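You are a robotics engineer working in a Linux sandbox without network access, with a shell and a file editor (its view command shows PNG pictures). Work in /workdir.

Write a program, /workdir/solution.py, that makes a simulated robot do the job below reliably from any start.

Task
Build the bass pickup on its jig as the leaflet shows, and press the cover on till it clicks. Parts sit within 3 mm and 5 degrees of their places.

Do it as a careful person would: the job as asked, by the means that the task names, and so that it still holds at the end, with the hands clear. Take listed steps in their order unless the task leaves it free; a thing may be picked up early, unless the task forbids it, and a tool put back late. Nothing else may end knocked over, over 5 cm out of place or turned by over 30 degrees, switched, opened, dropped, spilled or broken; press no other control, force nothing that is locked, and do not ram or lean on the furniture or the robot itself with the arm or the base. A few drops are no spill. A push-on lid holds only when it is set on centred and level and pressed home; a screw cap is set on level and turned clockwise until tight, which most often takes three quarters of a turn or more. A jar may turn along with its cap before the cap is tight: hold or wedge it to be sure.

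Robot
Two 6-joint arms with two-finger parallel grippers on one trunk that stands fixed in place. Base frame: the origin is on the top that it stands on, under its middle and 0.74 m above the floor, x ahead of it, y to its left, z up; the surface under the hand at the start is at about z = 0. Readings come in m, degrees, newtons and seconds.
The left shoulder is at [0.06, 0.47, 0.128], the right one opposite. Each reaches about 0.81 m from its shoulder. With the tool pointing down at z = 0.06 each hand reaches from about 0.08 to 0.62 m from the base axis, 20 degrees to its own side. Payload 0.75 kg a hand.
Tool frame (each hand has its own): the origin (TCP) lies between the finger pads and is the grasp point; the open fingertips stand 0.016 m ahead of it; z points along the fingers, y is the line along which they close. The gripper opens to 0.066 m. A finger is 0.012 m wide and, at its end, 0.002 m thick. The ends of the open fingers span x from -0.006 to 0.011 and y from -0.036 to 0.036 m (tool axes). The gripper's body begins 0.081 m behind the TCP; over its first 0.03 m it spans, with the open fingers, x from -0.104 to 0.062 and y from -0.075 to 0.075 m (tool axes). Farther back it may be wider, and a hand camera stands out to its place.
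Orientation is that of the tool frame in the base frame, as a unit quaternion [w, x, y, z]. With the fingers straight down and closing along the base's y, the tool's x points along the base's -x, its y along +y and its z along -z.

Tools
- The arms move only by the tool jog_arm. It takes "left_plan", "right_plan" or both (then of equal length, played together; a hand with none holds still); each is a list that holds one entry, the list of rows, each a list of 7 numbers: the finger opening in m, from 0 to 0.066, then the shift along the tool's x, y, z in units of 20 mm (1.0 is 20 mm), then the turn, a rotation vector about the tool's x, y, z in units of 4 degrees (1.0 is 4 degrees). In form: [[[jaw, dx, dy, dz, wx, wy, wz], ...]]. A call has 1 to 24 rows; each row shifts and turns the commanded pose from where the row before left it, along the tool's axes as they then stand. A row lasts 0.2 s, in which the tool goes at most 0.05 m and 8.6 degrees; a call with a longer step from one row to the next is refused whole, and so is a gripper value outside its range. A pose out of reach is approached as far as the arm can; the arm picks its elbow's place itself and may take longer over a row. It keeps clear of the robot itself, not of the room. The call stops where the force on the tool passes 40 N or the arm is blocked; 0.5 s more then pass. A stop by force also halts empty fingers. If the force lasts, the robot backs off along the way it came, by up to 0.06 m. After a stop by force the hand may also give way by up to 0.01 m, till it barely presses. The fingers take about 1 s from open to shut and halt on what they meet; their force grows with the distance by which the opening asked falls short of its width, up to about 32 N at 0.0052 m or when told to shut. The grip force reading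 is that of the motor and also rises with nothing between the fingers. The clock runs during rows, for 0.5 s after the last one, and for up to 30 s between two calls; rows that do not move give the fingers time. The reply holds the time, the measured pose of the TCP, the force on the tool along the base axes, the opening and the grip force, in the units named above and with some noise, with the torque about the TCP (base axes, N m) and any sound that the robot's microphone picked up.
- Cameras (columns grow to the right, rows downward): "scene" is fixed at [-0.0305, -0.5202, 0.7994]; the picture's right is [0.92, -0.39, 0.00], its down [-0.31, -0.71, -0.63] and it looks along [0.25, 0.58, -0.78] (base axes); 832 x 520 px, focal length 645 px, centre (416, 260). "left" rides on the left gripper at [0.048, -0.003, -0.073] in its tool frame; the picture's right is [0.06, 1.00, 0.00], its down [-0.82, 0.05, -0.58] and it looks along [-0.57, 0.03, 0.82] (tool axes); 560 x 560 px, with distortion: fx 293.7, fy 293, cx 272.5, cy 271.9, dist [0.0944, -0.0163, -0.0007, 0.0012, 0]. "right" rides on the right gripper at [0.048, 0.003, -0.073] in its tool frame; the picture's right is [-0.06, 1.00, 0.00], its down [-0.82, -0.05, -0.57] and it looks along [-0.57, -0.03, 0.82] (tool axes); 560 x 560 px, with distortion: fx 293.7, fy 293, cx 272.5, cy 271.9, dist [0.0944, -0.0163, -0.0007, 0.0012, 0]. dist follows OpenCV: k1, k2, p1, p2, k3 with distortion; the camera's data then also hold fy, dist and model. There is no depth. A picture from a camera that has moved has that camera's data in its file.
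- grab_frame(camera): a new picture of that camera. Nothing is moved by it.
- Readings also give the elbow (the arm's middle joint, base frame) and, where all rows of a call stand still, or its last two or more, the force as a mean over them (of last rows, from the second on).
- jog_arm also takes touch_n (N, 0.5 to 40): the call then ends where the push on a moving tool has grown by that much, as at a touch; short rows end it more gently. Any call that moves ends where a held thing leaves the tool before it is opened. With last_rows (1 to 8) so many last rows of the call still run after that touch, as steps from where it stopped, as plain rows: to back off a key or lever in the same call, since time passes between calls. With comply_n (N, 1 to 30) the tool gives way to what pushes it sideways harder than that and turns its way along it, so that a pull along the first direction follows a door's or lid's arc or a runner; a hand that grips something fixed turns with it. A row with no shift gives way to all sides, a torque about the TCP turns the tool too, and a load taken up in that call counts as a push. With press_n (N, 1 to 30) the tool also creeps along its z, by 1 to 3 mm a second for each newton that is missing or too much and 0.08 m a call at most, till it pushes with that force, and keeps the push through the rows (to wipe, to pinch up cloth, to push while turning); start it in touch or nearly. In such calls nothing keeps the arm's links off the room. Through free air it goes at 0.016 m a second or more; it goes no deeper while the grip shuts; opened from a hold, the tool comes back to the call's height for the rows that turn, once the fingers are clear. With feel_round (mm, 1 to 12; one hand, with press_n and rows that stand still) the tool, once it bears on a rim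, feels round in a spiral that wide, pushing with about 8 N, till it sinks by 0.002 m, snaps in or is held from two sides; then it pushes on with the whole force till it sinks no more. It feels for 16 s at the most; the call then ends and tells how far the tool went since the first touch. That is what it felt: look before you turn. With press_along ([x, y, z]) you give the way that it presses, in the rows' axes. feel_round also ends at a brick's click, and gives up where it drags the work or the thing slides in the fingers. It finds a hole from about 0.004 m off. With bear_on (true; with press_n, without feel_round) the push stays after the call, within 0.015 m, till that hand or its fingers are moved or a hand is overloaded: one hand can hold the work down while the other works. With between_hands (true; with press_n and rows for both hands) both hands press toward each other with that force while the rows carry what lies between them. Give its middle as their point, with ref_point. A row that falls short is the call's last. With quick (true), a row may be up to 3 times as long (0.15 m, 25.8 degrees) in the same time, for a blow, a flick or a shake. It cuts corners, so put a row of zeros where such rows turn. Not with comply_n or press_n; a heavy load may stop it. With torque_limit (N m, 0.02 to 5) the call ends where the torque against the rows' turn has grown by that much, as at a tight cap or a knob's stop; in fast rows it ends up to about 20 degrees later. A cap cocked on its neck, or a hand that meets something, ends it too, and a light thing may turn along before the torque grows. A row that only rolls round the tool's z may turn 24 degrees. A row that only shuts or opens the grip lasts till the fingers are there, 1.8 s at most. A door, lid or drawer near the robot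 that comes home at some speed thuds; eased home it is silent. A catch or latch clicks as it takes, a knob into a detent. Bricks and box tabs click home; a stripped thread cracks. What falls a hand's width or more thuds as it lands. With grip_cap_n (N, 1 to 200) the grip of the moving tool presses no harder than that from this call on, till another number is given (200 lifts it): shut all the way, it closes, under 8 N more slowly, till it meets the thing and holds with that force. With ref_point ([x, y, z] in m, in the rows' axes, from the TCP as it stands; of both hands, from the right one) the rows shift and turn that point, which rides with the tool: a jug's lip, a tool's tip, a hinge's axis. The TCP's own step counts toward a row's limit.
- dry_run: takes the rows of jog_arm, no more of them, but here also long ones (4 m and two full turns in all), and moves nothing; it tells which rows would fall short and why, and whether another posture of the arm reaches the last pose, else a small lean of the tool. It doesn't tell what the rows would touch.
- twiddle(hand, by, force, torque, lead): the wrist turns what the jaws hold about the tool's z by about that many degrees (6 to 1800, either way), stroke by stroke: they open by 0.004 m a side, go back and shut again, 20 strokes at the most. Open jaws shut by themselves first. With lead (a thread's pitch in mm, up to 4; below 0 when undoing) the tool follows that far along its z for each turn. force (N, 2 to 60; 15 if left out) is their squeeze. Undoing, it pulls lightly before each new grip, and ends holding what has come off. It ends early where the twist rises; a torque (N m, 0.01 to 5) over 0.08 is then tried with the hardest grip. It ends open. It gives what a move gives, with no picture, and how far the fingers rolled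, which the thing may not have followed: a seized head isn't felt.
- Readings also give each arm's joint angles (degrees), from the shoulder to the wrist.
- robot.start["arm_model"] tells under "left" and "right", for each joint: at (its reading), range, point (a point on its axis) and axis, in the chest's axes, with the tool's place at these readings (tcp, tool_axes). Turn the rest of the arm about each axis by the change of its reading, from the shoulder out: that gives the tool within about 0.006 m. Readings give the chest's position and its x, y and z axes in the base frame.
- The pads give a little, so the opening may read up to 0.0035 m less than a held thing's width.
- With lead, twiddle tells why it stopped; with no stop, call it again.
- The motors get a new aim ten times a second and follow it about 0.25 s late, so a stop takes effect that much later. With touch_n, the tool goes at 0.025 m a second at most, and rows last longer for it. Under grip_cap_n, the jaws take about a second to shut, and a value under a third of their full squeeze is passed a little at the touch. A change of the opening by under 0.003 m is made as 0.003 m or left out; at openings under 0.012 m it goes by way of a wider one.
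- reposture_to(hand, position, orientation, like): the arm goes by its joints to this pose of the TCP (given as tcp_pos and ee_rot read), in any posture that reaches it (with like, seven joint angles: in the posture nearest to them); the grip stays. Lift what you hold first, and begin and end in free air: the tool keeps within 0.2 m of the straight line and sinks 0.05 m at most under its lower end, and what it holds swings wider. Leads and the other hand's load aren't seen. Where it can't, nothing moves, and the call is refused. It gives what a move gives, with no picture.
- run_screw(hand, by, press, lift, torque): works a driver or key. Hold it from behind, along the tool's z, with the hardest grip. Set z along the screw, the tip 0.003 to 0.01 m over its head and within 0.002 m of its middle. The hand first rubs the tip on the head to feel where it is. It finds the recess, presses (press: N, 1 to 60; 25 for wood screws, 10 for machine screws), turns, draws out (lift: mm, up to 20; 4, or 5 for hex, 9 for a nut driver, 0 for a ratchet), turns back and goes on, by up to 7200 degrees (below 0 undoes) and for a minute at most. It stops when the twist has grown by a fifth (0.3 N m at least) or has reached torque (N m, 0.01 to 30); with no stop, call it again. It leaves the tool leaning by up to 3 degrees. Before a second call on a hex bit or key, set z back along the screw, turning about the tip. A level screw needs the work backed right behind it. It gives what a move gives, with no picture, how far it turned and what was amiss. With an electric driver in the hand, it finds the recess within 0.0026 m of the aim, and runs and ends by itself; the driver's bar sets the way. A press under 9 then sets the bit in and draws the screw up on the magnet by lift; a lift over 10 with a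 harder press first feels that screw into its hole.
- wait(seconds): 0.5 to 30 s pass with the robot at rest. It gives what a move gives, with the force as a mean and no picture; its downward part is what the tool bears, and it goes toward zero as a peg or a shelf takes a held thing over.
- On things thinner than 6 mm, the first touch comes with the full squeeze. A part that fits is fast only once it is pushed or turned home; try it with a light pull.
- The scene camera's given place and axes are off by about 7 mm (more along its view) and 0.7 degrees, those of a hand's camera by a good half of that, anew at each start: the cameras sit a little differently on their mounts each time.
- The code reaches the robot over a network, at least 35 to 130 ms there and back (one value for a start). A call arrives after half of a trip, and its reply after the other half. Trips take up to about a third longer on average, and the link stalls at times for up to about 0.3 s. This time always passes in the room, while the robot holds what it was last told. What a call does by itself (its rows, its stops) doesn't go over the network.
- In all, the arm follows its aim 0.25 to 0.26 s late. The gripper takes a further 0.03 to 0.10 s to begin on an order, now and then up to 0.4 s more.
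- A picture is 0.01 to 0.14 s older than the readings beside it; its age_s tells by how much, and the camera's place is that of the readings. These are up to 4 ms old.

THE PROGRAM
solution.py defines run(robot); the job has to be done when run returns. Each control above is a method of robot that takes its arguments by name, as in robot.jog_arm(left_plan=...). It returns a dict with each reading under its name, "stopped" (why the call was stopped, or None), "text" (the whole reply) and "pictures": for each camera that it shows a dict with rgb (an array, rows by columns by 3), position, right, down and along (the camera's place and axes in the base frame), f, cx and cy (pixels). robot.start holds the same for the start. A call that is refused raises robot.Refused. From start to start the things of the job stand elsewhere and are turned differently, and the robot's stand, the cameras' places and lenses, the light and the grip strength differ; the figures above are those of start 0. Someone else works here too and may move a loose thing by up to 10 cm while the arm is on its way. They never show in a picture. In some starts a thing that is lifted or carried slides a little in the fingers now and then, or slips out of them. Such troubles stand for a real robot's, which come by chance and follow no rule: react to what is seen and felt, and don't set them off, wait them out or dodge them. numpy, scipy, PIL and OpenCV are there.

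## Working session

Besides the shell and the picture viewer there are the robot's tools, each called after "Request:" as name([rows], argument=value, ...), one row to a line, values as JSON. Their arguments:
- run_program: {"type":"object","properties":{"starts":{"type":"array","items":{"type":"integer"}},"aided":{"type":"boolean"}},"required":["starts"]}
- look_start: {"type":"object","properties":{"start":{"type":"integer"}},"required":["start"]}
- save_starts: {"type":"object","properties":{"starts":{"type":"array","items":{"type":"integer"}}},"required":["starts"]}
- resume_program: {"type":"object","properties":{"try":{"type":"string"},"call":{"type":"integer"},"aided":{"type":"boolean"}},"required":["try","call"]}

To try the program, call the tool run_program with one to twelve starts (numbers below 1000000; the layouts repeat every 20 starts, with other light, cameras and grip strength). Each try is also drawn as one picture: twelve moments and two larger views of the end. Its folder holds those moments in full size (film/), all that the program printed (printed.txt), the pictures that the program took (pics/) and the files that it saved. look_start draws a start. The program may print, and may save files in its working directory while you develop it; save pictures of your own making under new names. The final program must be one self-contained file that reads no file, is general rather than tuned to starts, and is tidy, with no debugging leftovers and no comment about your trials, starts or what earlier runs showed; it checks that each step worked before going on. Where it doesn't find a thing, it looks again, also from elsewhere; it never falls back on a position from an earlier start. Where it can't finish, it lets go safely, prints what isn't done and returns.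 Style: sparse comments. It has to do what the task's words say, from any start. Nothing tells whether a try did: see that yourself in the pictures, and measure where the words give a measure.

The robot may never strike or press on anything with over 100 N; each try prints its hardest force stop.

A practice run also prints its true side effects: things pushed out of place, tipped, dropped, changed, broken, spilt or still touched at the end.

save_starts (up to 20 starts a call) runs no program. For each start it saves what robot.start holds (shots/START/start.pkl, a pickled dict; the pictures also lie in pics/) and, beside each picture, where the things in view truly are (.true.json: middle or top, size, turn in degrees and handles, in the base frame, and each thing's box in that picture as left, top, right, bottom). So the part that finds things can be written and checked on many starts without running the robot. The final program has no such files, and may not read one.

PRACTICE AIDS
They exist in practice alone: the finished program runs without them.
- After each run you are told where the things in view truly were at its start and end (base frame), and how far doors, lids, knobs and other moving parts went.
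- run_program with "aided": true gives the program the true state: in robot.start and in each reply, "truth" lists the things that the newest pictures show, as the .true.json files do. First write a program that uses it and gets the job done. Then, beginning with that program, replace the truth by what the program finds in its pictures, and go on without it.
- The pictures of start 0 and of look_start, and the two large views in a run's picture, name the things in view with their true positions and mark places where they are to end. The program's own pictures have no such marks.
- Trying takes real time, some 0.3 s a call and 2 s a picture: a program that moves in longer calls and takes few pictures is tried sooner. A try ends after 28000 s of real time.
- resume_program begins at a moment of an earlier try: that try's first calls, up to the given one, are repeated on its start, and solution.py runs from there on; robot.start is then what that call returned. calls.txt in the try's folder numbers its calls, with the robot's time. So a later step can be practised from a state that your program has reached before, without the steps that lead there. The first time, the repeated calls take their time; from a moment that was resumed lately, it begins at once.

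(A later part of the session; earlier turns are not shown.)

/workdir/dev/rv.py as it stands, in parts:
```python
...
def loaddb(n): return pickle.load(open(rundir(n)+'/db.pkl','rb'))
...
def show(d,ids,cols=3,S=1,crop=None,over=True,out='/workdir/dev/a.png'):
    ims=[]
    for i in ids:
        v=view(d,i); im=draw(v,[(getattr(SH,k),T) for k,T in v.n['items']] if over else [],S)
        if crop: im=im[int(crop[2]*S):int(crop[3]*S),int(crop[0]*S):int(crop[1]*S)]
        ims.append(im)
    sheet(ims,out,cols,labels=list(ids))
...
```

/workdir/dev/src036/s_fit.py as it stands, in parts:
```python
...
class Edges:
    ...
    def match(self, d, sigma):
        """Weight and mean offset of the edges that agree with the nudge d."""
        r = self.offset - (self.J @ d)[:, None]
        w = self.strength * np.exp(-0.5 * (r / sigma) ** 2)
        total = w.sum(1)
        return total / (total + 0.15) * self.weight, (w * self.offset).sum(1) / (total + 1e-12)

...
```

```bash
cd /workdir/dev && ./lg 36_155 274 430 | cut -c1-230; ./lg 36_155 690 771 | cut -c1-200
```

```text
 274.2   inspect pole 0.66 44 [-0.03  0.25 -0.69 -0.55  0.15 -0.23] [0.66 0.65 0.62 0.23 0.23 0.24 0.24]
 274.2 PLAN 6 pole [  18.33 -155.07   23.14] right 0.29 to [11.53  9.5  32.9 ] hold [ 0.  0. 30.]
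 278.7   see pole 0.64 44 [ 0.19 -0.2  -0.05 -0.01  0.02 -0.01]
 281.4   see pole 0.69 44 [ 0.23  0.05 -0.08 -0.02  0.05 -0.01]
 286.7   grip pole 8.00 [ 0.82 -0.16  1.44]
 286.7   held pole 0.59 0.59 82 [-0.32 -0.29 -0.09  0.33  0.58 -0.  ]
 292.3   held pole 0.54 0.62 81 [-1.05 -0.58 14.14  0.41 -2.8  -0.  ]
 293.7   held pole 0.53 0.53 81 [ 0.44  0.71  0.6  -1.82  1.26 -0.03]
 293.7   bearer 0.82 121 [-0.49  0.35  0.01 -0.01 -0.01 -0.06]
 297.5   lower [-0.18  0.37 14.72  0.   -0.05  0.05] [0. 0.] [-0.8, -0.5, 2.6]
 298.6   lower [-0.09  1.06 11.08  0.17 -0.06 -0.05] [0. 0.] [-0.4, 0.5, 1.7]
 299.8   lower [-0.15  0.41  7.19  0.01 -0.02 -0.01] [0. 0.] [0.1, 0.7, 0.7]
 301.0   lower [-0.14  0.07  3.38  0.01 -0.    0.04] [0. 0.] [0.3, 0.6, 2.1]
 302.2   lower [-0.12  0.77  0.53  0.17 -0.    0.09] [0. 0.] [-0.2, 0.6, 1.5]
 302.2   held pole 0.45 0.56 60 [-10.08  -0.6   -9.11   0.44 -19.87   0.02]
 302.2   before release True [ 4.07 10.69 10.04 19.93 -7.63  0.18] [ 9.93 10.15]
 307.6   held pole 0.57 0.57 79 [1.16 0.67 0.75 0.48 4.15 0.12]
 307.6   bearer 0.84 117 [-0.58  0.15  0.07 -0.01 -0.    0.03]
 311.2   lower [-0.02 -0.45 13.71  0.17 -0.03 -0.24] [0. 0.] [-0.3, -1.0, 0.9]
 312.4   lower [ 1.05  0.11 10.34  0.16 -0.15 -0.03] [0. 0.] [-1.1, -4.5, 0.2]
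 313.6   lower [ 0.56  0.38  8.81  0.32 -0.16 -0.  ] [0. 0.] [2.2, 3.9, 9.9]
 315.0   lower [ 0.62  0.64  8.71  0.41 -0.24  0.1 ] [0. 0.] [1.7, 1.0, 9.6]
 316.4   held pole 0.63 0.63 58 [-0.27  0.55  0.6   0.85  0.4   0.18]
 316.4   before release True [ 1.24  2.15  8.46  4.05 -1.54  0.04] [8.44 8.49]
 321.2   inspect pole 0.42 44 [-0.59 -0.14 -0.42  1.18 -0.03  0.03] [0.42 0.42 0.39 0.42 0.42 0.42 0.4 ]
 328.7   inspect pole 0.50 88 [-0.74  0.03 -0.82  0.55 -0.32  0.03] [0.5  0.48 0.42 0.36 0.36 0.41 0.4 ]
 328.7 TROUBLE the pole is not where it should be
 340.9   inspect pole 0.47 132 [ 0.03 -0.04 -0.1   0.41  0.33 -0.  ] [0.47 0.46 0.45 0.43 0.37 0.35 0.35]
 340.9   inspect pole 0.63 132 [-0.3   0.17 -0.67 -0.83 -1.36 -0.  ] [0.63 0.62 0.6  0.57 0.44 0.38 0.37]
 340.9   inspect pole 0.71 132 [-0.25  0.05 -0.93  0.13 -0.76 -0.  ] [0.71 0.7  0.69 0.67 0.64 0.31 0.39]
 340.9   inspect pole 0.77 132 [-0.25  0.09 -1.28  0.06 -0.79 -0.  ] [0.77 0.76 0.74 0.72 0.35 0.3  0.32]
 340.9   inspect pole 0.64 132 [-0.26  0.21 -0.45 -0.65 -0.66 -0.  ] [0.64 0.63 0.62 0.6  0.55 0.29 0.31]
 340.9   inspect pole 0.69 132 [-0.23  0.19 -0.52 -0.44 -0.61 -0.  ] [0.69 0.68 0.66 0.64 0.61 0.37 0.4 ]
 340.9 STOCK [('pole', [-56, -293, 5], 'lying', 0.89), ('cover', [80, -180, 23], '', 0.79), ('pole', [-126, -122, 10], '', 0.77), ('pole', [19, -184, 
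 340.9 PLAN 6 pole [  18.96 -184.05   23.3 ] right 0.28 to [11.53  9.5  32.9 ] hold [ 0.  0. 30.]
 347.9   see pole 0.64 44 [ 0.16 -0.07 -0.05 -0.01  0.03 -0.  ]
 350.6   see pole 0.71 44 [ 0.32 -0.18 -0.08 -0.03  0.05  0.01]
 353.8   grip pole 8.00 [-0.3  -0.02 -0.93]
 353.8   held pole 0.72 0.72 81 [-0.02 -0.24  0.08  0.06 -0.6   0.  ]
 360.0   held pole 0.53 0.53 81 [ 0.16  0.21  0.78 -0.53  0.96 -0.  ]
 361.6   held pole 0.51 0.51 81 [ 0.03  0.25  0.68 -0.56  0.47 -0.  ]
 361.6   bearer 0.79 112 [ 0.25  1.3   0.07  0.02 -0.   -0.16]
 368.0   lower [ 0.29  0.66 24.55  0.27 -0.22 -0.14] [0. 0.] [-0.2, 0.1, 12.0]
 371.2   lower [-1.37 -0.8  24.14  0.04  0.05  0.18] [-0.1  -0.23] [-1.4, 0.9, 12.4]
 373.6   lower [-0.03  1.72 24.82  0.18 -0.13  0.16] [0.38 0.05] [-0.6, -2.4, 8.9]
 376.8   lower [-4.04 -1.82 21.67 -0.5   0.35  0.5 ] [ 0.39 -0.55] [-1.9, -1.9, 8.1]
 378.4   lower [-4.75 -1.05 19.46 -0.24  0.58  0.37] [ 0.39 -0.55] [-4.4, -3.6, 8.1]
 380.2   lower [-6.29 -1.76 17.   -0.62  0.69  0.22] [ 0.39 -0.55] [-4.9, -3.7, 6.7]
 382.4   lower [-4.48  0.81 16.02  0.07  0.41  0.59] [ 0.39 -0.55] [-2.4, -0.2, 9.7]
 386.2   lower [ 3.23 -0.46 15.75  0.16 -0.24 -0.04] [ 1.96 -0.84] [0.2, 0.3, 11.0]
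 389.8   lower [ 1.07 -0.27 15.61  0.19 -0.08 -0.03] [ 0.83 -0.68] [0.6, 0.3, 12.2]
 389.8   held pole 0.58 0.58 70 [ 0.87  0.23  0.49 -0.59  4.22  0.  ]
 389.8   before release False [ 0.68 -1.25 15.87 -3.42  0.84 -0.1 ] [15.89 15.84]
 393.4   held pole 0.58 0.58 82 [ 1.14 -0.06  0.24  0.26  4.96 -0.01]
 393.4   bearer 0.86 107 [ 0.79  1.12  0.07  0.02 -0.   -0.08]
 398.5   lower [-0.41  0.19 16.12 -0.01  0.11  0.08] [0. 0.] [0.4, -2.4, 4.6]
 399.6   lower [ 0.14  1.32 14.89  0.23  0.01 -0.06] [0. 0.] [-0.7, -0.4, 7.3]
 402.8   lower [ 0.65  1.14 14.88  0.46 -0.08  0.12] [-0.05 -0.46] [-0.5, -0.1, 7.2]
 406.4   lower [ 0.52  0.91 14.81  0.36 -0.16  0.2 ] [-0.28 -0.86] [-1.3, -0.6, 7.6]
 409.8   lower [ 0.12  0.44 14.34  0.22 -0.14 -0.05] [-0.46 -1.18] [-0.5, 0.1, 10.0]
 413.0   lower [-0.36  0.34 14.09  0.47 -0.07  0.05] [-0.5  -1.33] [-0.6, -1.0, 8.0]
 416.0   lower [ 0.81  1.26 14.01  0.45 -0.24  0.12] [-0.43 -0.5 ] [-0.7, -1.7, 8.6]
 416.0   held pole 0.58 0.58 68 [ 0.9   0.1   0.24 -0.22  4.06  0.  ]
 416.0   before release False [ 0.88  1.35 14.22  1.39 -0.03  0.12] [14.21 14.23]
 419.8   held pole 0.66 0.66 82 [ 1.92 -0.    0.39  0.06  7.68 -0.01]
 419.8   bearer 0.87 109 [ 0.52  0.81  0.05  0.04  0.01 -0.28]
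 423.3   lower [-0.23  0.02 13.7  -0.18  0.26  0.1 ] [0. 0.] [0.1, 0.3, 1.7]
 424.5   lower [-0.29  0.7   8.78 -0.17  0.29  0.09] [0. 0.] [0.3, 0.5, 1.7]
 424.5   held pole 0.63 0.63 60 [ 0.87 -0.14  0.1   0.56  3.91 -0.01]
 424.5   before release True [ 0.33  1.33  9.01  3.35 -1.16 -0.  ] [8.99 9.03]
 429.7   inspect pole 0.65 44 [ 0.71  0.67 -1.06  0.02  0.5  -0.28] [0.65 0.63 0.61 0.29 0.24 0.25 0.26]
 429.7 PLAN 7 pole [ -79.7  -184.05   22.93] right 0.25 to [11.53 28.5  32.9 ] hold [ 0.  0. 60.]
 700.1   see cover 0.74 692 [ 0.16  0.01 -1.06 -0.18 -0.23  0.06]
 700.1   inspect pole 0.60 78 [ 0.16 -0.43 -1.49  1.78  0.4   0.  ] [0.6  0.62 0.65 0.52 0.4  0.42 0.41]
 700.1 STOCK [('cover', [80, -180, 22], '', 0.74), ('pole', [67, 21, 17], 'lying', 0.73)]
 700.1 PLAN 11 pole [66.97 20.59 17.44] right 6.50 to [116.29 -22.24  33.41] hold [-92.79  92.79 -50.38]
 737.6   see pole 0.46 44 [0.04 0.41 0.17 0.2  0.03 1.36]
 740.5   see pole 0.56 44 [-1.52  1.64 -0.07 -0.12 -0.02 -2.86]
 743.7   grip pole 8.00 [ 1.36 -0.33 -0.76]
 743.7   held pole 0.67 0.67 82 [ 0.39 -0.23 -0.02  0.24 -0.6   0.16]
 758.1   held pole 0.70 0.70 82 [-0.7   0.    0.99  0.4  -0.01  0.29]
 759.4   held pole 0.70 0.70 82 [-0.74  0.    1.06  0.56 -0.28  0.4 ]
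 761.9   lower [-0.97  1.1   2.17  0.12 -0.03  0.28] [0. 0.] [0.5, 0.9, 1.9]
 763.1   lower [-1.32  0.66 -0.96  0.14 -0.01  0.31] [0. 0.] [-0.5, 0.9, 1.3]
 764.3   lower [-1.16  0.8  -1.31  0.21  0.3   0.07] [0. 0.] [-2.3, -5.0, 5.4]
 765.5   held pole 0.68 0.68 82 [-0.66 -0.    0.91  0.49 -0.07  0.36]
 765.5   before release True [-1.09  0.71 -1.25  0.29  0.35  0.18] [-1.25]
 770.7   see pole 0.54 44 [ 0.52  0.1  -0.04 -0.01 -0.02 -0.  ]
 770.7 PLAN 11 pole [75.73 58.58 22.96] right 0.26 to [-11.53  28.5   32.9 ] hold [ 0.  0. 45.]
```

```bash
cd /workdir/dev && python - <<'E'
from rv import *
d=loaddb('36_155')
ids=[i for i,n in enumerate(d['views']) if 285<n['t']<330]
print([(i,round(d['views'][i]['t'],1)) for i in ids])
show(d,ids[:9],3,2.0,(150,400,110,360))
E
```

```text
[(59, 286.7), (60, 292.3), (61, 293.7), (62, 302.2), (63, 307.6), (64, 316.4), (65, 321.2), (66, 324.1), (67, 328.7)]
```

View /workdir/dev/a.png

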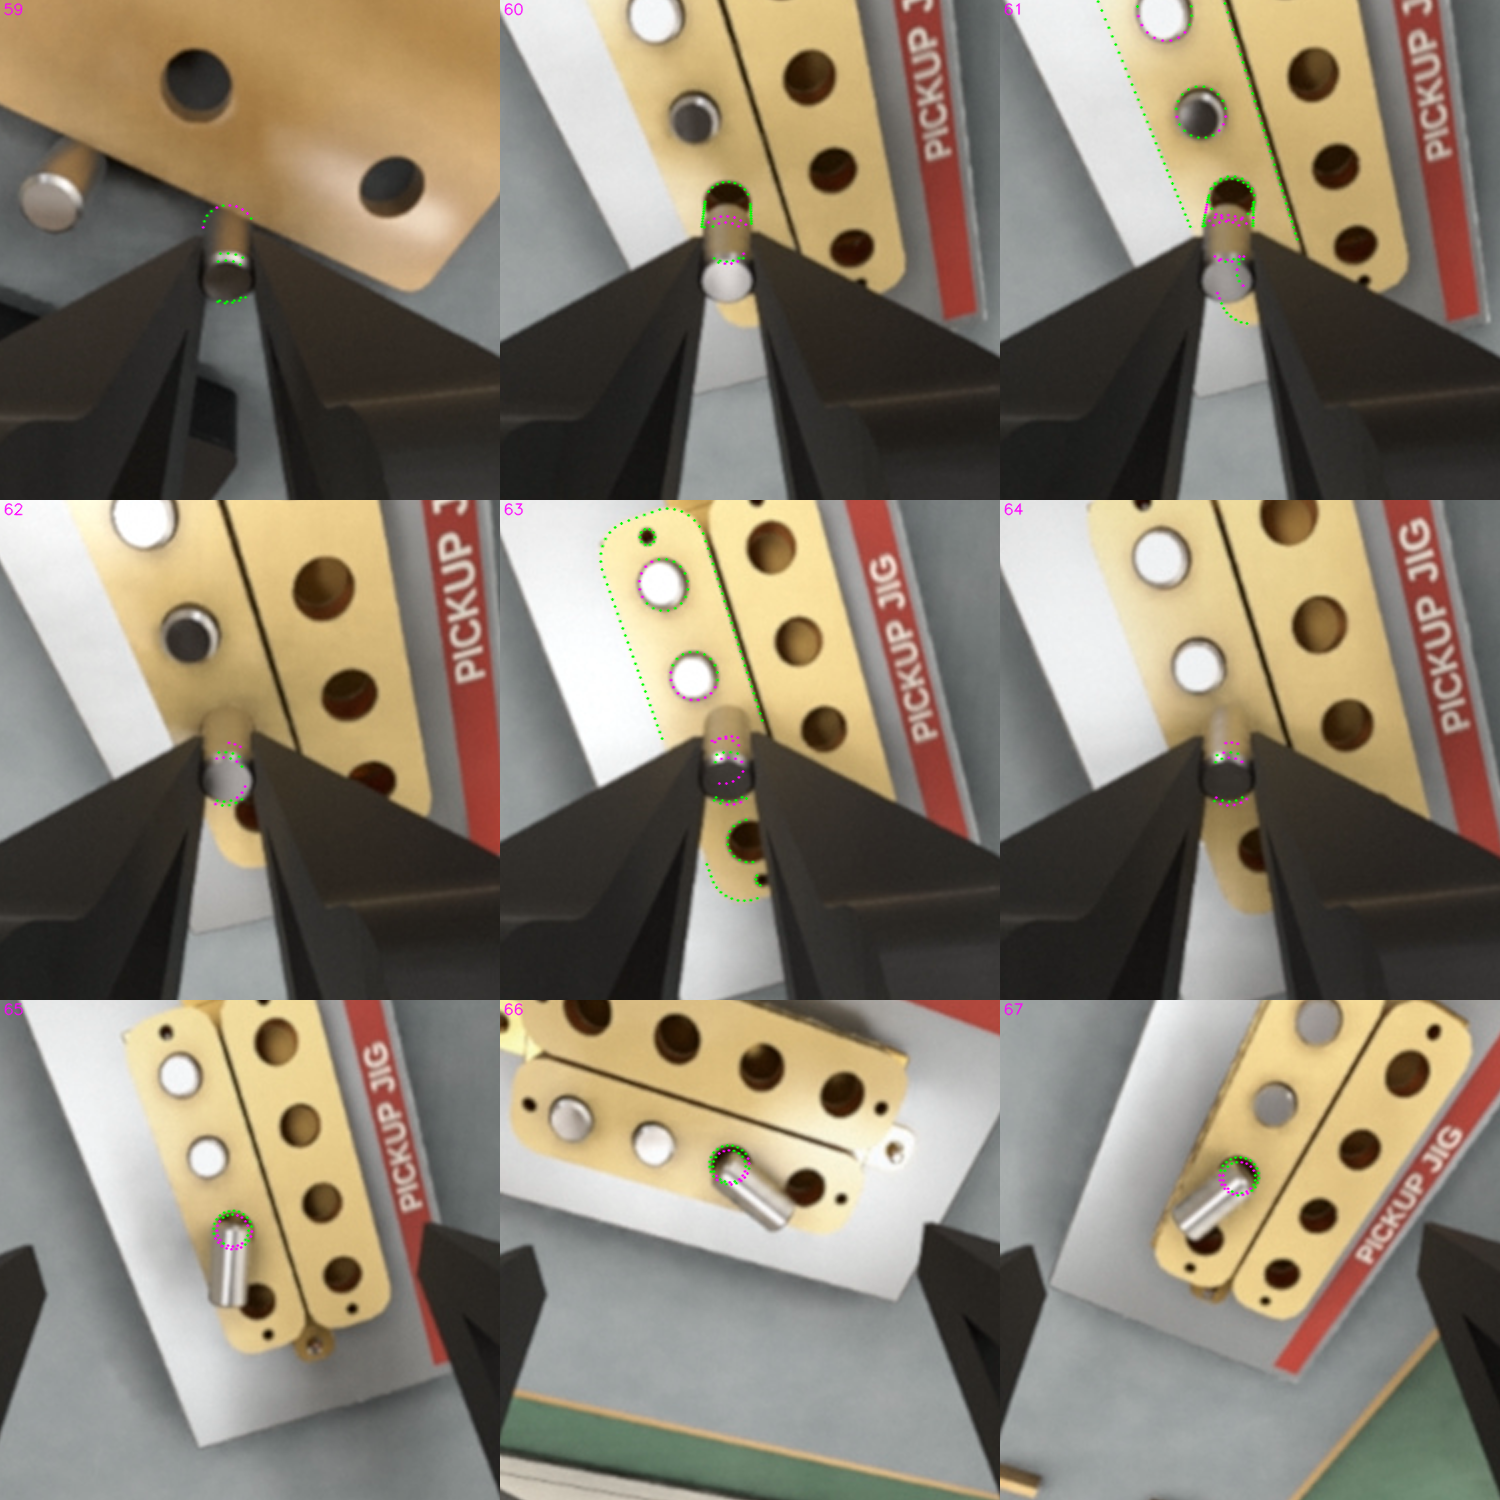

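```bash
cd /workdir/dev && python - <<'E'
import glob,re
n=0
for f in sorted(glob.glob('../runs/0[23]*/dbg.txt')):
    run=f.split('/')[2]
    if int(run[:3])<26: continue
    for l in open(f):
        m=re.match(r'\s*([\d.]+)\s+held (\w+) ([\d.]+) ([\d.]+) (\d+) \[(.*)\]',l)
        if m:
            n+=1
            v=list(map(float,m.group(6).split()))
            if m.group(3)!=m.group(4) or abs(v[2])>2 : print(run,l.rstrip())
print(n)
E
cat s_fit.py
```

```text
028_start104  468.9   held pole 0.57 0.68 73 [ -5.11  -0.15  13.53  -0.24 -17.94  -0.05]
029_start107  491.5   held pole 0.43 0.67 83 [  4.54   0.06   0.79  -0.1  -15.96  -0.12]
029_start110  184.5   held coil 0.92 0.92 200 [ 0.01  0.07  2.72 -0.26  0.51  0.08]
029_start110  185.9   held coil 0.93 0.93 200 [ 0.01  0.05  2.71 -0.21  0.5   0.06]
029_start110  203.2   held coil 0.94 0.94 200 [ 0.06 -0.03  2.57  0.15  0.54  0.02]
030_start112  454.0   held cover 0.34 0.86 252 [ 0.2  -0.06  7.05  0.38  0.53  0.16]
030_start114  123.8   held magnet 0.81 0.89 56 [ 0.04 -0.11 -0.09 -0.18  0.28  0.22]
030_start116  617.6   held cover 0.28 0.87 252 [-0.17 -0.14  7.05  0.31 -0.53 -0.18]
030_start127   81.3   held baseplate 0.63 0.77 344 [-0.23  0.11  4.29 -0.28  0.23 -0.04]
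031_start121  175.0   held magnet 0.66 0.74 67 [1.05 0.06 3.34 0.21 3.63 0.36]
031_start121  192.7   held magnet 0.68 0.68 71 [ 0.4   0.08 -2.08  0.2   4.61 -0.04]
031_start121  214.4   held magnet 0.84 0.84 62 [ 0.58  0.03 -2.97 -0.13  7.85  0.51]
031_start121  217.7   held magnet 0.67 0.67 69 [-0.04 -0.12 -3.81  0.11  5.64  0.79]
031_start121  242.4   held magnet 0.81 0.81 62 [ 0.56  0.05 -2.68  0.06  7.82  0.48]
031_start121  246.0   held magnet 0.64 0.64 69 [ 0.16 -0.05 -3.83 -0.04  6.12  0.82]
031_start121  267.7   held magnet 0.61 0.61 68 [ 0.67 -0.   -3.34  0.22  9.01  0.47]
031_start121  271.7   held magnet 0.65 0.65 68 [ 0.08 -0.08 -4.48 -0.02  7.51  0.67]
031_start121  292.4   held magnet 0.65 0.65 61 [ 0.12  0.04 -4.46  0.15  8.16  0.47]
031_start121  296.6   held magnet 0.53 0.76 64 [ 1.82  0.1  -2.94 -0.02 16.85  0.25]
031_start121  322.1   held magnet 0.70 0.77 59 [ 1.89  0.08  0.06 -0.5   6.96 -0.06]
031_start121  423.4   held magnet 0.88 0.88 70 [ 0.19 -0.06  2.04  0.05 -3.34 -0.11]
031_start121  973.9   held pole 0.60 0.60 82 [-4.4   0.16  3.54  0.36 -0.28  0.35]
031_start121  975.4   held pole 0.34 0.56 82 [-4.46  0.13  3.63  0.07 -0.55  0.06]
031_start139  403.3   held magnet 0.90 0.90 74 [-0.44  0.06  2.03  0.29 -3.11  0.11]
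032_start131  246.4   held magnet 0.69 0.78 72 [ 0.59  0.03  1.83  0.16  4.73 -0.15]
032_start131  259.0   held magnet 0.72 0.83 25 [  0.04   0.05   9.91  -0.24 -18.98   0.53]
032_start131  284.0   held magnet 0.93 0.93 72 [ 0.8   0.07  2.28 -0.14  2.19  0.03]
032_start131  285.1   held magnet 0.75 0.91 71 [0.89 0.04 2.33 0.04 2.56 0.09]
032_start139  198.2   held magnet 0.57 0.69 46 [ 1.11  0.07  6.36 -0.15 17.04 -0.21]
032_start139  213.4   held magnet 0.61 0.72 44 [ 3.02  0.11 -1.16 -1.08 17.61 -0.64]
032_start139  219.1   held magnet 0.60 0.66 60 [-1.2  -0.21 -1.06  0.53 -1.74  0.8 ]
032_start139  234.8   held magnet 0.72 0.72 48 [-0.84  0.11 -2.24 -0.31  3.67 -0.32]
032_start139  238.4   held magnet 0.62 0.84 10 [ 5.01  0.02  8.49  0.08 -7.93 -0.1 ]
032_start139  245.7   held magnet 0.56 0.76 54 [  0.24  -0.03 -12.62   0.04  17.09  -0.23]
032_start139  264.9   held magnet 0.94 0.94 41 [-1.37  0.03 -2.17 -0.    2.82 -0.25]
032_start139  268.4   held magnet 0.77 0.77 46 [-1.85  0.01 -2.2   0.04  2.99 -0.09]
032_start139  280.0   held magnet 0.67 0.98 6 [ 2.01 -0.02  2.06 -0.05 -0.1   0.04]
032_start139  358.7   held magnet 0.47 0.72 29 [ -1.47  -0.14   5.47  -0.18 -19.53   0.16]
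032_start139  385.1   held magnet 0.52 0.52 76 [-0.32 -0.04 -2.35 -0.34 -6.28  0.56]
032_start139  388.6   held magnet 0.55 0.55 75 [ 0.84 -0.01 -3.19 -0.37 -3.25  0.68]
032_start139  415.7   held magnet 0.52 0.58 75 [ 1.81  0.04 -4.83 -0.4  -3.15  0.54]
032_start139  440.4   held magnet 0.41 0.61 13 [-4.86  0.07  8.6  -0.03 -1.2   0.05]
032_start139  497.8   held magnet 0.51 0.57 69 [ 1.29  0.22  3.12  0.34  7.14 -0.45]
032_start139  507.4   held magnet 0.54 0.54 63 [-0.18  0.01 -2.85  0.46  1.81  0.67]
032_start139  517.1   held magnet 0.56 0.63 59 [ 1.12 -0.21 -2.17  0.56  9.24  1.22]
032_start139  520.8   held magnet 0.60 0.67 64 [ 1.93 -0.02  1.18 -0.17  6.04  0.13]
032_start139  528.8   held magnet 0.69 0.69 60 [-0.42  0.04 -2.54 -0.46  5.47 -0.24]
032_start139  532.7   held magnet 0.63 0.72 57 [ 2.52 -0.04 -0.86 -0.37 11.06 -0.19]
032_start139  544.0   held magnet 0.78 0.78 52 [-0.5   0.12 -2.16  0.17  5.04  0.02]
032_start139  547.6   held magnet 0.81 0.81 51 [-1.02  0.09 -2.31  0.26  4.39  0.01]
032_start139  556.0   held magnet 0.61 0.99 7 [  5.02  -0.02  10.8   -0.07 -18.71   0.06]
032_start139  562.6   held magnet 0.18 0.54 71 [  2.6    1.15 -11.25   1.91  16.85   0.44]
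032_start139  568.7   held magnet 0.55 0.99 6 [  1.47  -0.21  11.03  -0.01 -19.33   0.01]
032_start139  647.0   held magnet 0.54 0.74 29 [ -1.65  -0.01   6.38   0.08 -19.14  -0.54]
032_start139  662.1   held magnet 0.53 0.61 77 [ 1.31  0.01 -4.81 -0.02 -3.81 -0.01]
032_start139  700.2   held magnet 0.54 0.68 48 [ -1.68   0.04  -0.29   0.27 -14.51  -0.18]
032_start139  706.3   held magnet 0.50 0.61 75 [ 1.59  0.04 -1.82 -0.15  4.74  0.05]
032_start139  729.0   held magnet 0.55 0.68 32 [ -3.54  -0.01   3.5   -0.12 -15.86   0.05]
032_start139  736.1   held magnet 0.47 0.58 73 [ 1.57 -0.04 -0.8  -0.13  3.62 -0.1 ]
032_start139  761.3   held magnet 0.52 0.60 71 [-1.66 -0.08  0.4  -0.19 -4.96  0.14]
032_start139  778.8   held magnet 0.57 0.74 22 [-3.96 -0.15  1.36  0.14 -9.87 -0.12]
032_start139  791.8   held magnet 0.49 0.56 70 [ 4.38  0.2  -3.22  0.29  4.18  0.27]
032_start139  800.4   held magnet 0.46 0.56 62 [ -7.19   0.62   4.23  -1.05 -19.45   0.58]
032_start139  842.2   held magnet 0.56 0.62 73 [ 1.68  0.1   2.9   0.05  7.25 -0.05]
032_start139  885.9   held magnet 0.58 0.68 28 [ -1.68  -0.05   5.92   0.02 -19.77  -0.23]
032_start139  899.0   held magnet 0.59 0.59 75 [ 1.13  0.1  -4.62 -0.16  1.35  0.49]
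032_start139  982.3   held magnet 0.56 0.64 74 [-0.33 -0.01 -1.4   0.04 -4.63 -0.35]
032_start139 1005.1   held magnet 0.62 0.73 30 [ -0.89  -0.07   5.61   0.01 -19.54  -0.1 ]
032_start139 1019.1   held magnet 0.63 0.69 76 [ 1.1   0.08 -4.18 -0.21 -0.25  0.57]
032_start139 1145.9   held magnet 0.61 0.72 33 [ -1.93   0.13   4.96  -0.24 -18.34   0.67]
032_start139 1157.5   held magnet 0.59 0.59 74 [ 1.71  0.07 -3.63  0.58  4.98  0.13]
032_start139 1181.7   held magnet 0.61 0.74 56 [ -1.24   0.36  -5.54   0.61 -15.28  -0.14]
032_start139 1184.9   held magnet 0.59 0.69 76 [-1.25 -0.28  4.11 -0.98 17.35  0.68]
032_start139 1193.6   held magnet 0.55 0.61 76 [ 0.91  0.08 -2.79 -0.09 -0.59 -0.02]
032_start139 1276.6   held magnet 0.70 0.70 74 [-0.27 -0.04  2.52  0.02 -4.63  0.5 ]
032_start139 1299.9   held magnet 0.62 0.68 75 [ 0.61 -0.07 -0.7   0.13 -6.66  0.31]
032_start139 1534.2   held magnet 0.85 0.85 73 [ 0.04  0.33 -2.39  0.14  1.26  0.81]
033_start109  407.0   held magnet 0.69 0.79 53 [-0.42  0.59 -2.86  0.64 -2.89 -0.67]
033_start109  410.1   held magnet 0.83 0.88 58 [ 0.81 -0.37  1.97  0.13  5.92  0.86]
036_start144  628.3   held cover 0.37 0.85 252 [-0.14  0.01  6.42  0.02 -0.91  0.36]
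036_start146  291.4   held pole 0.49 0.66 83 [ 3.1   0.9  -0.23 -2.69 11.92  0.01]
036_start147  581.8   held cover 0.37 0.88 252 [-0.16 -0.16  6.89  0.42 -0.02 -0.01]
036_start148  524.8   held cover 0.88 0.88 251 [-0.15 -0.07  4.7   0.16 -0.83  0.23]
036_start148  526.0   held cover 0.87 0.87 251 [-0.12 -0.11  4.55  0.37 -0.65  0.2 ]
036_start148  543.6   held cover 0.81 0.81 199 [-0.13 -0.05  4.43 -0.01 -0.48  0.18]
036_start155  292.3   held pole 0.54 0.62 81 [-1.05 -0.58 14.14  0.41 -2.8  -0.  ]
036_start155  302.2   held pole 0.45 0.56 60 [-10.08  -0.6   -9.11   0.44 -19.87   0.02]
036_start155  790.5   held pole 0.52 0.58 82 [ 1.76 -0.73  0.47  1.96  5.61 -0.16]
036_start156  693.2   held cover 0.87 0.87 251 [ 0.   -0.1   4.27  0.25  0.08  0.25]
036_start156  694.4   held cover 0.89 0.89 251 [ 0.   -0.1   4.28  0.32  0.02  0.25]
036_start156  706.7   held cover 0.88 0.88 251 [ 0.37 -0.11  4.13  0.34  1.37  0.26]
2665
from s_geo import *
# ---- shapes

ANY, LIGHT, DARK = (0, 0, 0), (0.58, 0.58, 0.58), (-0.58, -0.58, -0.58)
RED, WARM, COOL = (0.6, -0.9, -0.5), (1.0, 0.0, -1.0), (-1.0, 0.0, 1.0)


class Shape:
    """Edge samples of a thing: point, inward normal of its outline, the two faces, inner colour."""

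    def __init__(self, step=2.0, convex=False):
        self.step, self.convex, self.rows, self.boxes, self.rods = step, convex, [], [], []

    def add(self, P, T, A, B, tint, weight=1.0):
        n = len(P)
        cols = [np.broadcast_to(np.asarray(v, float), (n, 3)) for v in (P, T, A, B, tint)]
        self.rows.append(np.hstack(cols + [np.full((n, 1), weight)]))
        self.data = np.vstack(self.rows)

    def line(self, a, b, A, B, tint=ANY, weight=1.0, count=None):
        a, b = np.array(a, float), np.array(b, float)
        n = count or max(1, round(np.linalg.norm(b - a) / self.step))
        self.add(a + np.outer((np.arange(n) + 0.5) / n, b - a), unit(b - a), A, B, tint, weight)

    def arc(self, c, r, start, sweep, cap, side, tint, weight=1.0, count=None):
        n = count or max(2, round(r * np.radians(abs(sweep)) / self.step))
        a = np.radians(start + sweep * (np.arange(n) + 0.5) / n)
        out = np.c_[np.cos(a), np.sin(a), 0 * a]
        self.add(np.array(c) + r * out, cross(UP, out), cap * UP, side * out, tint, weight)

    def rect(self, c, hx, hy, r=0.0, cap=1, side=1, tint=ANY, weight=1.0):
        c = np.array(c, float)
        for k in range(4):
            R = rot("z", 90 * k)
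            u, v = (hx, hy) if k % 2 == 0 else (hy, hx)
            self.line(c + R @ [u, r - v, 0], c + R @ [u, v - r, 0], cap * UP, side * R[:, 0], tint, weight)
            if r:
                self.arc(c + R @ [u - r, v - r, 0], r, 90 * k, 90, cap, side, tint, weight)

    def ring(self, c, r, count, cap=1, side=0, tint=ANY, weight=1.0):
        self.arc(c, r, 0, 360, cap, side, tint, weight, count)

    def solid(self, low, high):
        self.boxes.append((np.array(low, float), np.array(high, float)))

    def seen_from(self, eye):
        """Samples that face the eye, given in the thing's own frame."""
        rows = [self.data]
        for c, r, height, count in self.rods:
            flat = (eye - c) * [1, 1, 0]
            far = np.linalg.norm(flat)
            if far > 1.5 * r:
                for sign in (-1, 1):
                    n = turn(UP * sign * np.arccos(r / far)) @ unit(flat)
                    P = c + r * n + np.outer((np.arange(count) + 0.5) / count, UP * height)
                    rows.append(np.c_[P, np.tile(np.r_[UP, unit(flat), unit(flat), ANY, 1.0], (count, 1))])
        D = np.vstack(rows)
        ray = unit(eye - D[:, :3])
        facing = np.maximum((ray * D[:, 6:9]).sum(1), (ray * D[:, 9:12]).sum(1)) > 0.08
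        return D[facing if self.convex else facing & ~self.hides(D[:, :3], eye)]

    def hides(self, P, eye, margin=-0.3):
        hidden = np.zeros(len(P), bool)
        d = eye - P
        d = np.where(np.abs(d) < 1e-9, 1e-9, d)
        for low, high in self.boxes:
            a, b = (low - margin - P) / d, (high + margin - P) / d
            hidden |= np.maximum(np.minimum(a, b).max(1), 0) < np.minimum(np.maximum(a, b).min(1), 1)
        return hidden


# ---- pictures

class View:
    """A picture with its distortion taken out. T is the camera's pose in the board frame."""

    def __init__(self, pic):
        rgb = np.asarray(pic["rgb"], np.uint8)
        self.f, self.c = float(pic["f"]), np.array([pic["cx"], pic["cy"]], float)
        self.free = np.full(rgb.shape[:2], 255, np.uint8)
        if pic.get("dist") is not None:
            K = np.array([[self.f, 0, self.c[0]], [0, pic.get("fy", self.f), self.c[1]], [0, 0, 1]])
            flat = np.array([[self.f, 0, self.c[0]], [0, self.f, self.c[1]], [0, 0, 1]])
            maps = cv2.initUndistortRectifyMap(K, np.array(pic["dist"], float), None, flat, rgb.shape[1::-1], cv2.CV_32FC1)
            rgb = cv2.remap(rgb, *maps, cv2.INTER_CUBIC, borderMode=cv2.BORDER_REPLICATE)
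            self.free = cv2.remap(self.free, *maps, cv2.INTER_NEAREST)
        self.free = cv2.erode(self.free, np.ones((5, 5), np.uint8), borderValue=0)
        self.rgb = rgb
        self.img = cv2.GaussianBlur(rgb.astype(np.float32), (0, 0), 0.6)
        u, _, v = np.linalg.svd(np.array([pic["right"], pic["down"], pic["along"]], float).T)
        self.read = pose(np.array(pic["position"]) * 1000.0, u @ v)
        self.T = self.read.copy()

    def pixels(self, C):
        return C[..., :2] / np.maximum(C[..., 2:], 1e-3) * self.f + self.c

    def project(self, P):
        return self.pixels(apply(inv(self.T), P))

    def rays(self, uv):
        uv = np.asarray(uv, float)
        return np.concatenate([(uv - self.c) / self.f, np.ones(uv.shape[:-1] + (1,))], -1) @ self.T[:3, :3].T

    def on_plane(self, uv, z):
        d = self.rays(uv)
        return self.T[:3, 3] + d * ((z - self.T[2, 3]) / np.minimum(d[..., 2:], -1e-3))

    def sample(self, image, uv):
        uv = np.asarray(uv, np.float32)
        return cv2.remap(image, uv[..., 0], uv[..., 1], cv2.INTER_LINEAR)

    def clear(self, uv):
        u, v = np.moveaxis(np.clip(np.nan_to_num(uv) + 0.5, 0, np.array(self.free.shape[::-1]) - 1).astype(int), -1, 0)
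        return self.free[v, u] > 0


class Edges:
    """The picture's edges found across the outline of a shape at pose T."""

    def __init__(self, view, shape, T, reach, blockers=()):
        eye = view.T[:3, 3]
        D = shape.seen_from(apply(inv(T), eye))
        P = apply(T, D[:, :3])
        keep = apply(inv(view.T), P)[:, 2] > 15
        for other, at in blockers:
            keep &= ~other.hides(apply(inv(at), P), apply(inv(at), eye), 0.7)
        uv = view.project(P)
        keep &= view.clear(uv)
        D, P, uv = D[keep], P[keep], uv[keep]
        self.count, self.local, self.uv = len(D), D[:, :3], uv
        if not self.count:
            return
        along = unit(view.project(P + 0.1 * D[:, 3:6] @ T[:3, :3].T) - uv)
        self.n = n = np.c_[along[:, 1], -along[:, 0]]
        C = apply(inv(view.T), P)
        g = view.f / C[:, 2:] * np.c_[n, -(n * C[:, :2]).sum(1) / C[:, 2]] @ view.T[:3, :3].T
        self.J = np.c_[g, cross(P - T[:3, 3], g)]
        stride = max(1.0, reach / 16)
        s = np.arange(-np.ceil(reach / stride) - 2, np.ceil(reach / stride) + 2.1) * stride
        grid = uv[:, None] + s[None, :, None] * n[:, None]
        img = view.img if stride < 1.5 else cv2.GaussianBlur(view.img, (0, 0), stride / 2)
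        colour = sum(view.sample(img, grid + k * along[:, None]) for k in (-1.5, 0, 1.5)) / 3
        step = (colour[:, 2:] - colour[:, :-2]) / 2
        tint = D[:, 12:15]
        power = np.where(tint.any(1)[:, None], (step * tint[:, None]).sum(2), np.linalg.norm(step, axis=2))
        a, b, c = power[:, :-2], power[:, 1:-1], power[:, 2:]
        peak = (b > a) & (b >= c) & view.clear(grid[:, 2:-2])
        level = 2.0 + 0.02 * colour[:, 2:-2].mean(2)
        strength = np.where(peak, np.maximum(b, 0) ** 2 / (b ** 2 + level ** 2), 0)
        strength *= np.clip(b / np.maximum(power.max(1, keepdims=True), 1e-3) * 2.0, 0.3, 1)
        where = s[2:-2] + stride * 0.5 * (a - c) / np.minimum(a - 2 * b + c, -1e-6)
        best = np.argsort(-strength, 1)[:, :4]
        self.strength = np.take_along_axis(strength, best, 1)
        self.offset = np.clip(np.take_along_axis(where, best, 1), -99, 99)
        self.weight = D[:, 15]

    def match(self, d, sigma):
        """Weight and mean offset of the edges that agree with the nudge d."""
        r = self.offset - (self.J @ d)[:, None]
        w = self.strength * np.exp(-0.5 * (r / sigma) ** 2)
        total = w.sum(1)
        return total / (total + 0.15) * self.weight, (w * self.offset).sum(1) / (total + 1e-12)

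    def agreement(self, sigma=1.0):
        return (self.strength * np.exp(-0.5 * (self.offset / sigma) ** 2)).max(1)


class Fit:
    def __init__(self, T, info, score, count):
        self.T, self.info, self.score, self.count = T, info, score, count


def fit(views, shape, T, prior, reach=8.0, blockers=(), start=None):
    """Pose of a shape from its edges in one or more views, held near T by the prior."""
    views = views if isinstance(views, list) else [views]
    now = T if start is None else start
    while True:
        found = [e for e in (Edges(v, shape, now, reach, blockers) for v in views) if e.count]
        if not found:
            return Fit(T, np.zeros((6, 6)), 0.0, 0)
        d, pull = np.zeros(6), gap(T, now)
        for sigma in np.geomspace(max(reach * 0.6, 1.0), max(reach * 0.22, 0.6), 7):
            info, b = np.zeros((6, 6)), np.zeros(6)
            for e in found:
                w, offset = e.match(d, sigma)
                Jw = e.J * (w / (2.0 * sigma ** 2))[:, None]
                info += Jw.T @ e.J
                b += Jw.T @ offset
            d = np.linalg.solve(info + prior, b + prior @ pull)
        now = nudge(now, d)
        if reach <= 2.5:
            break
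        reach = max(reach * 0.55, 2.5)
    found = [e for e in (Edges(v, shape, now, 3.0, blockers) for v in views) if e.count]
    weight = sum(e.weight.sum() for e in found)
    score = sum(e.agreement() @ e.weight for e in found) / max(weight, 1e-6)
    return Fit(now, info, score, sum(e.count for e in found))
```

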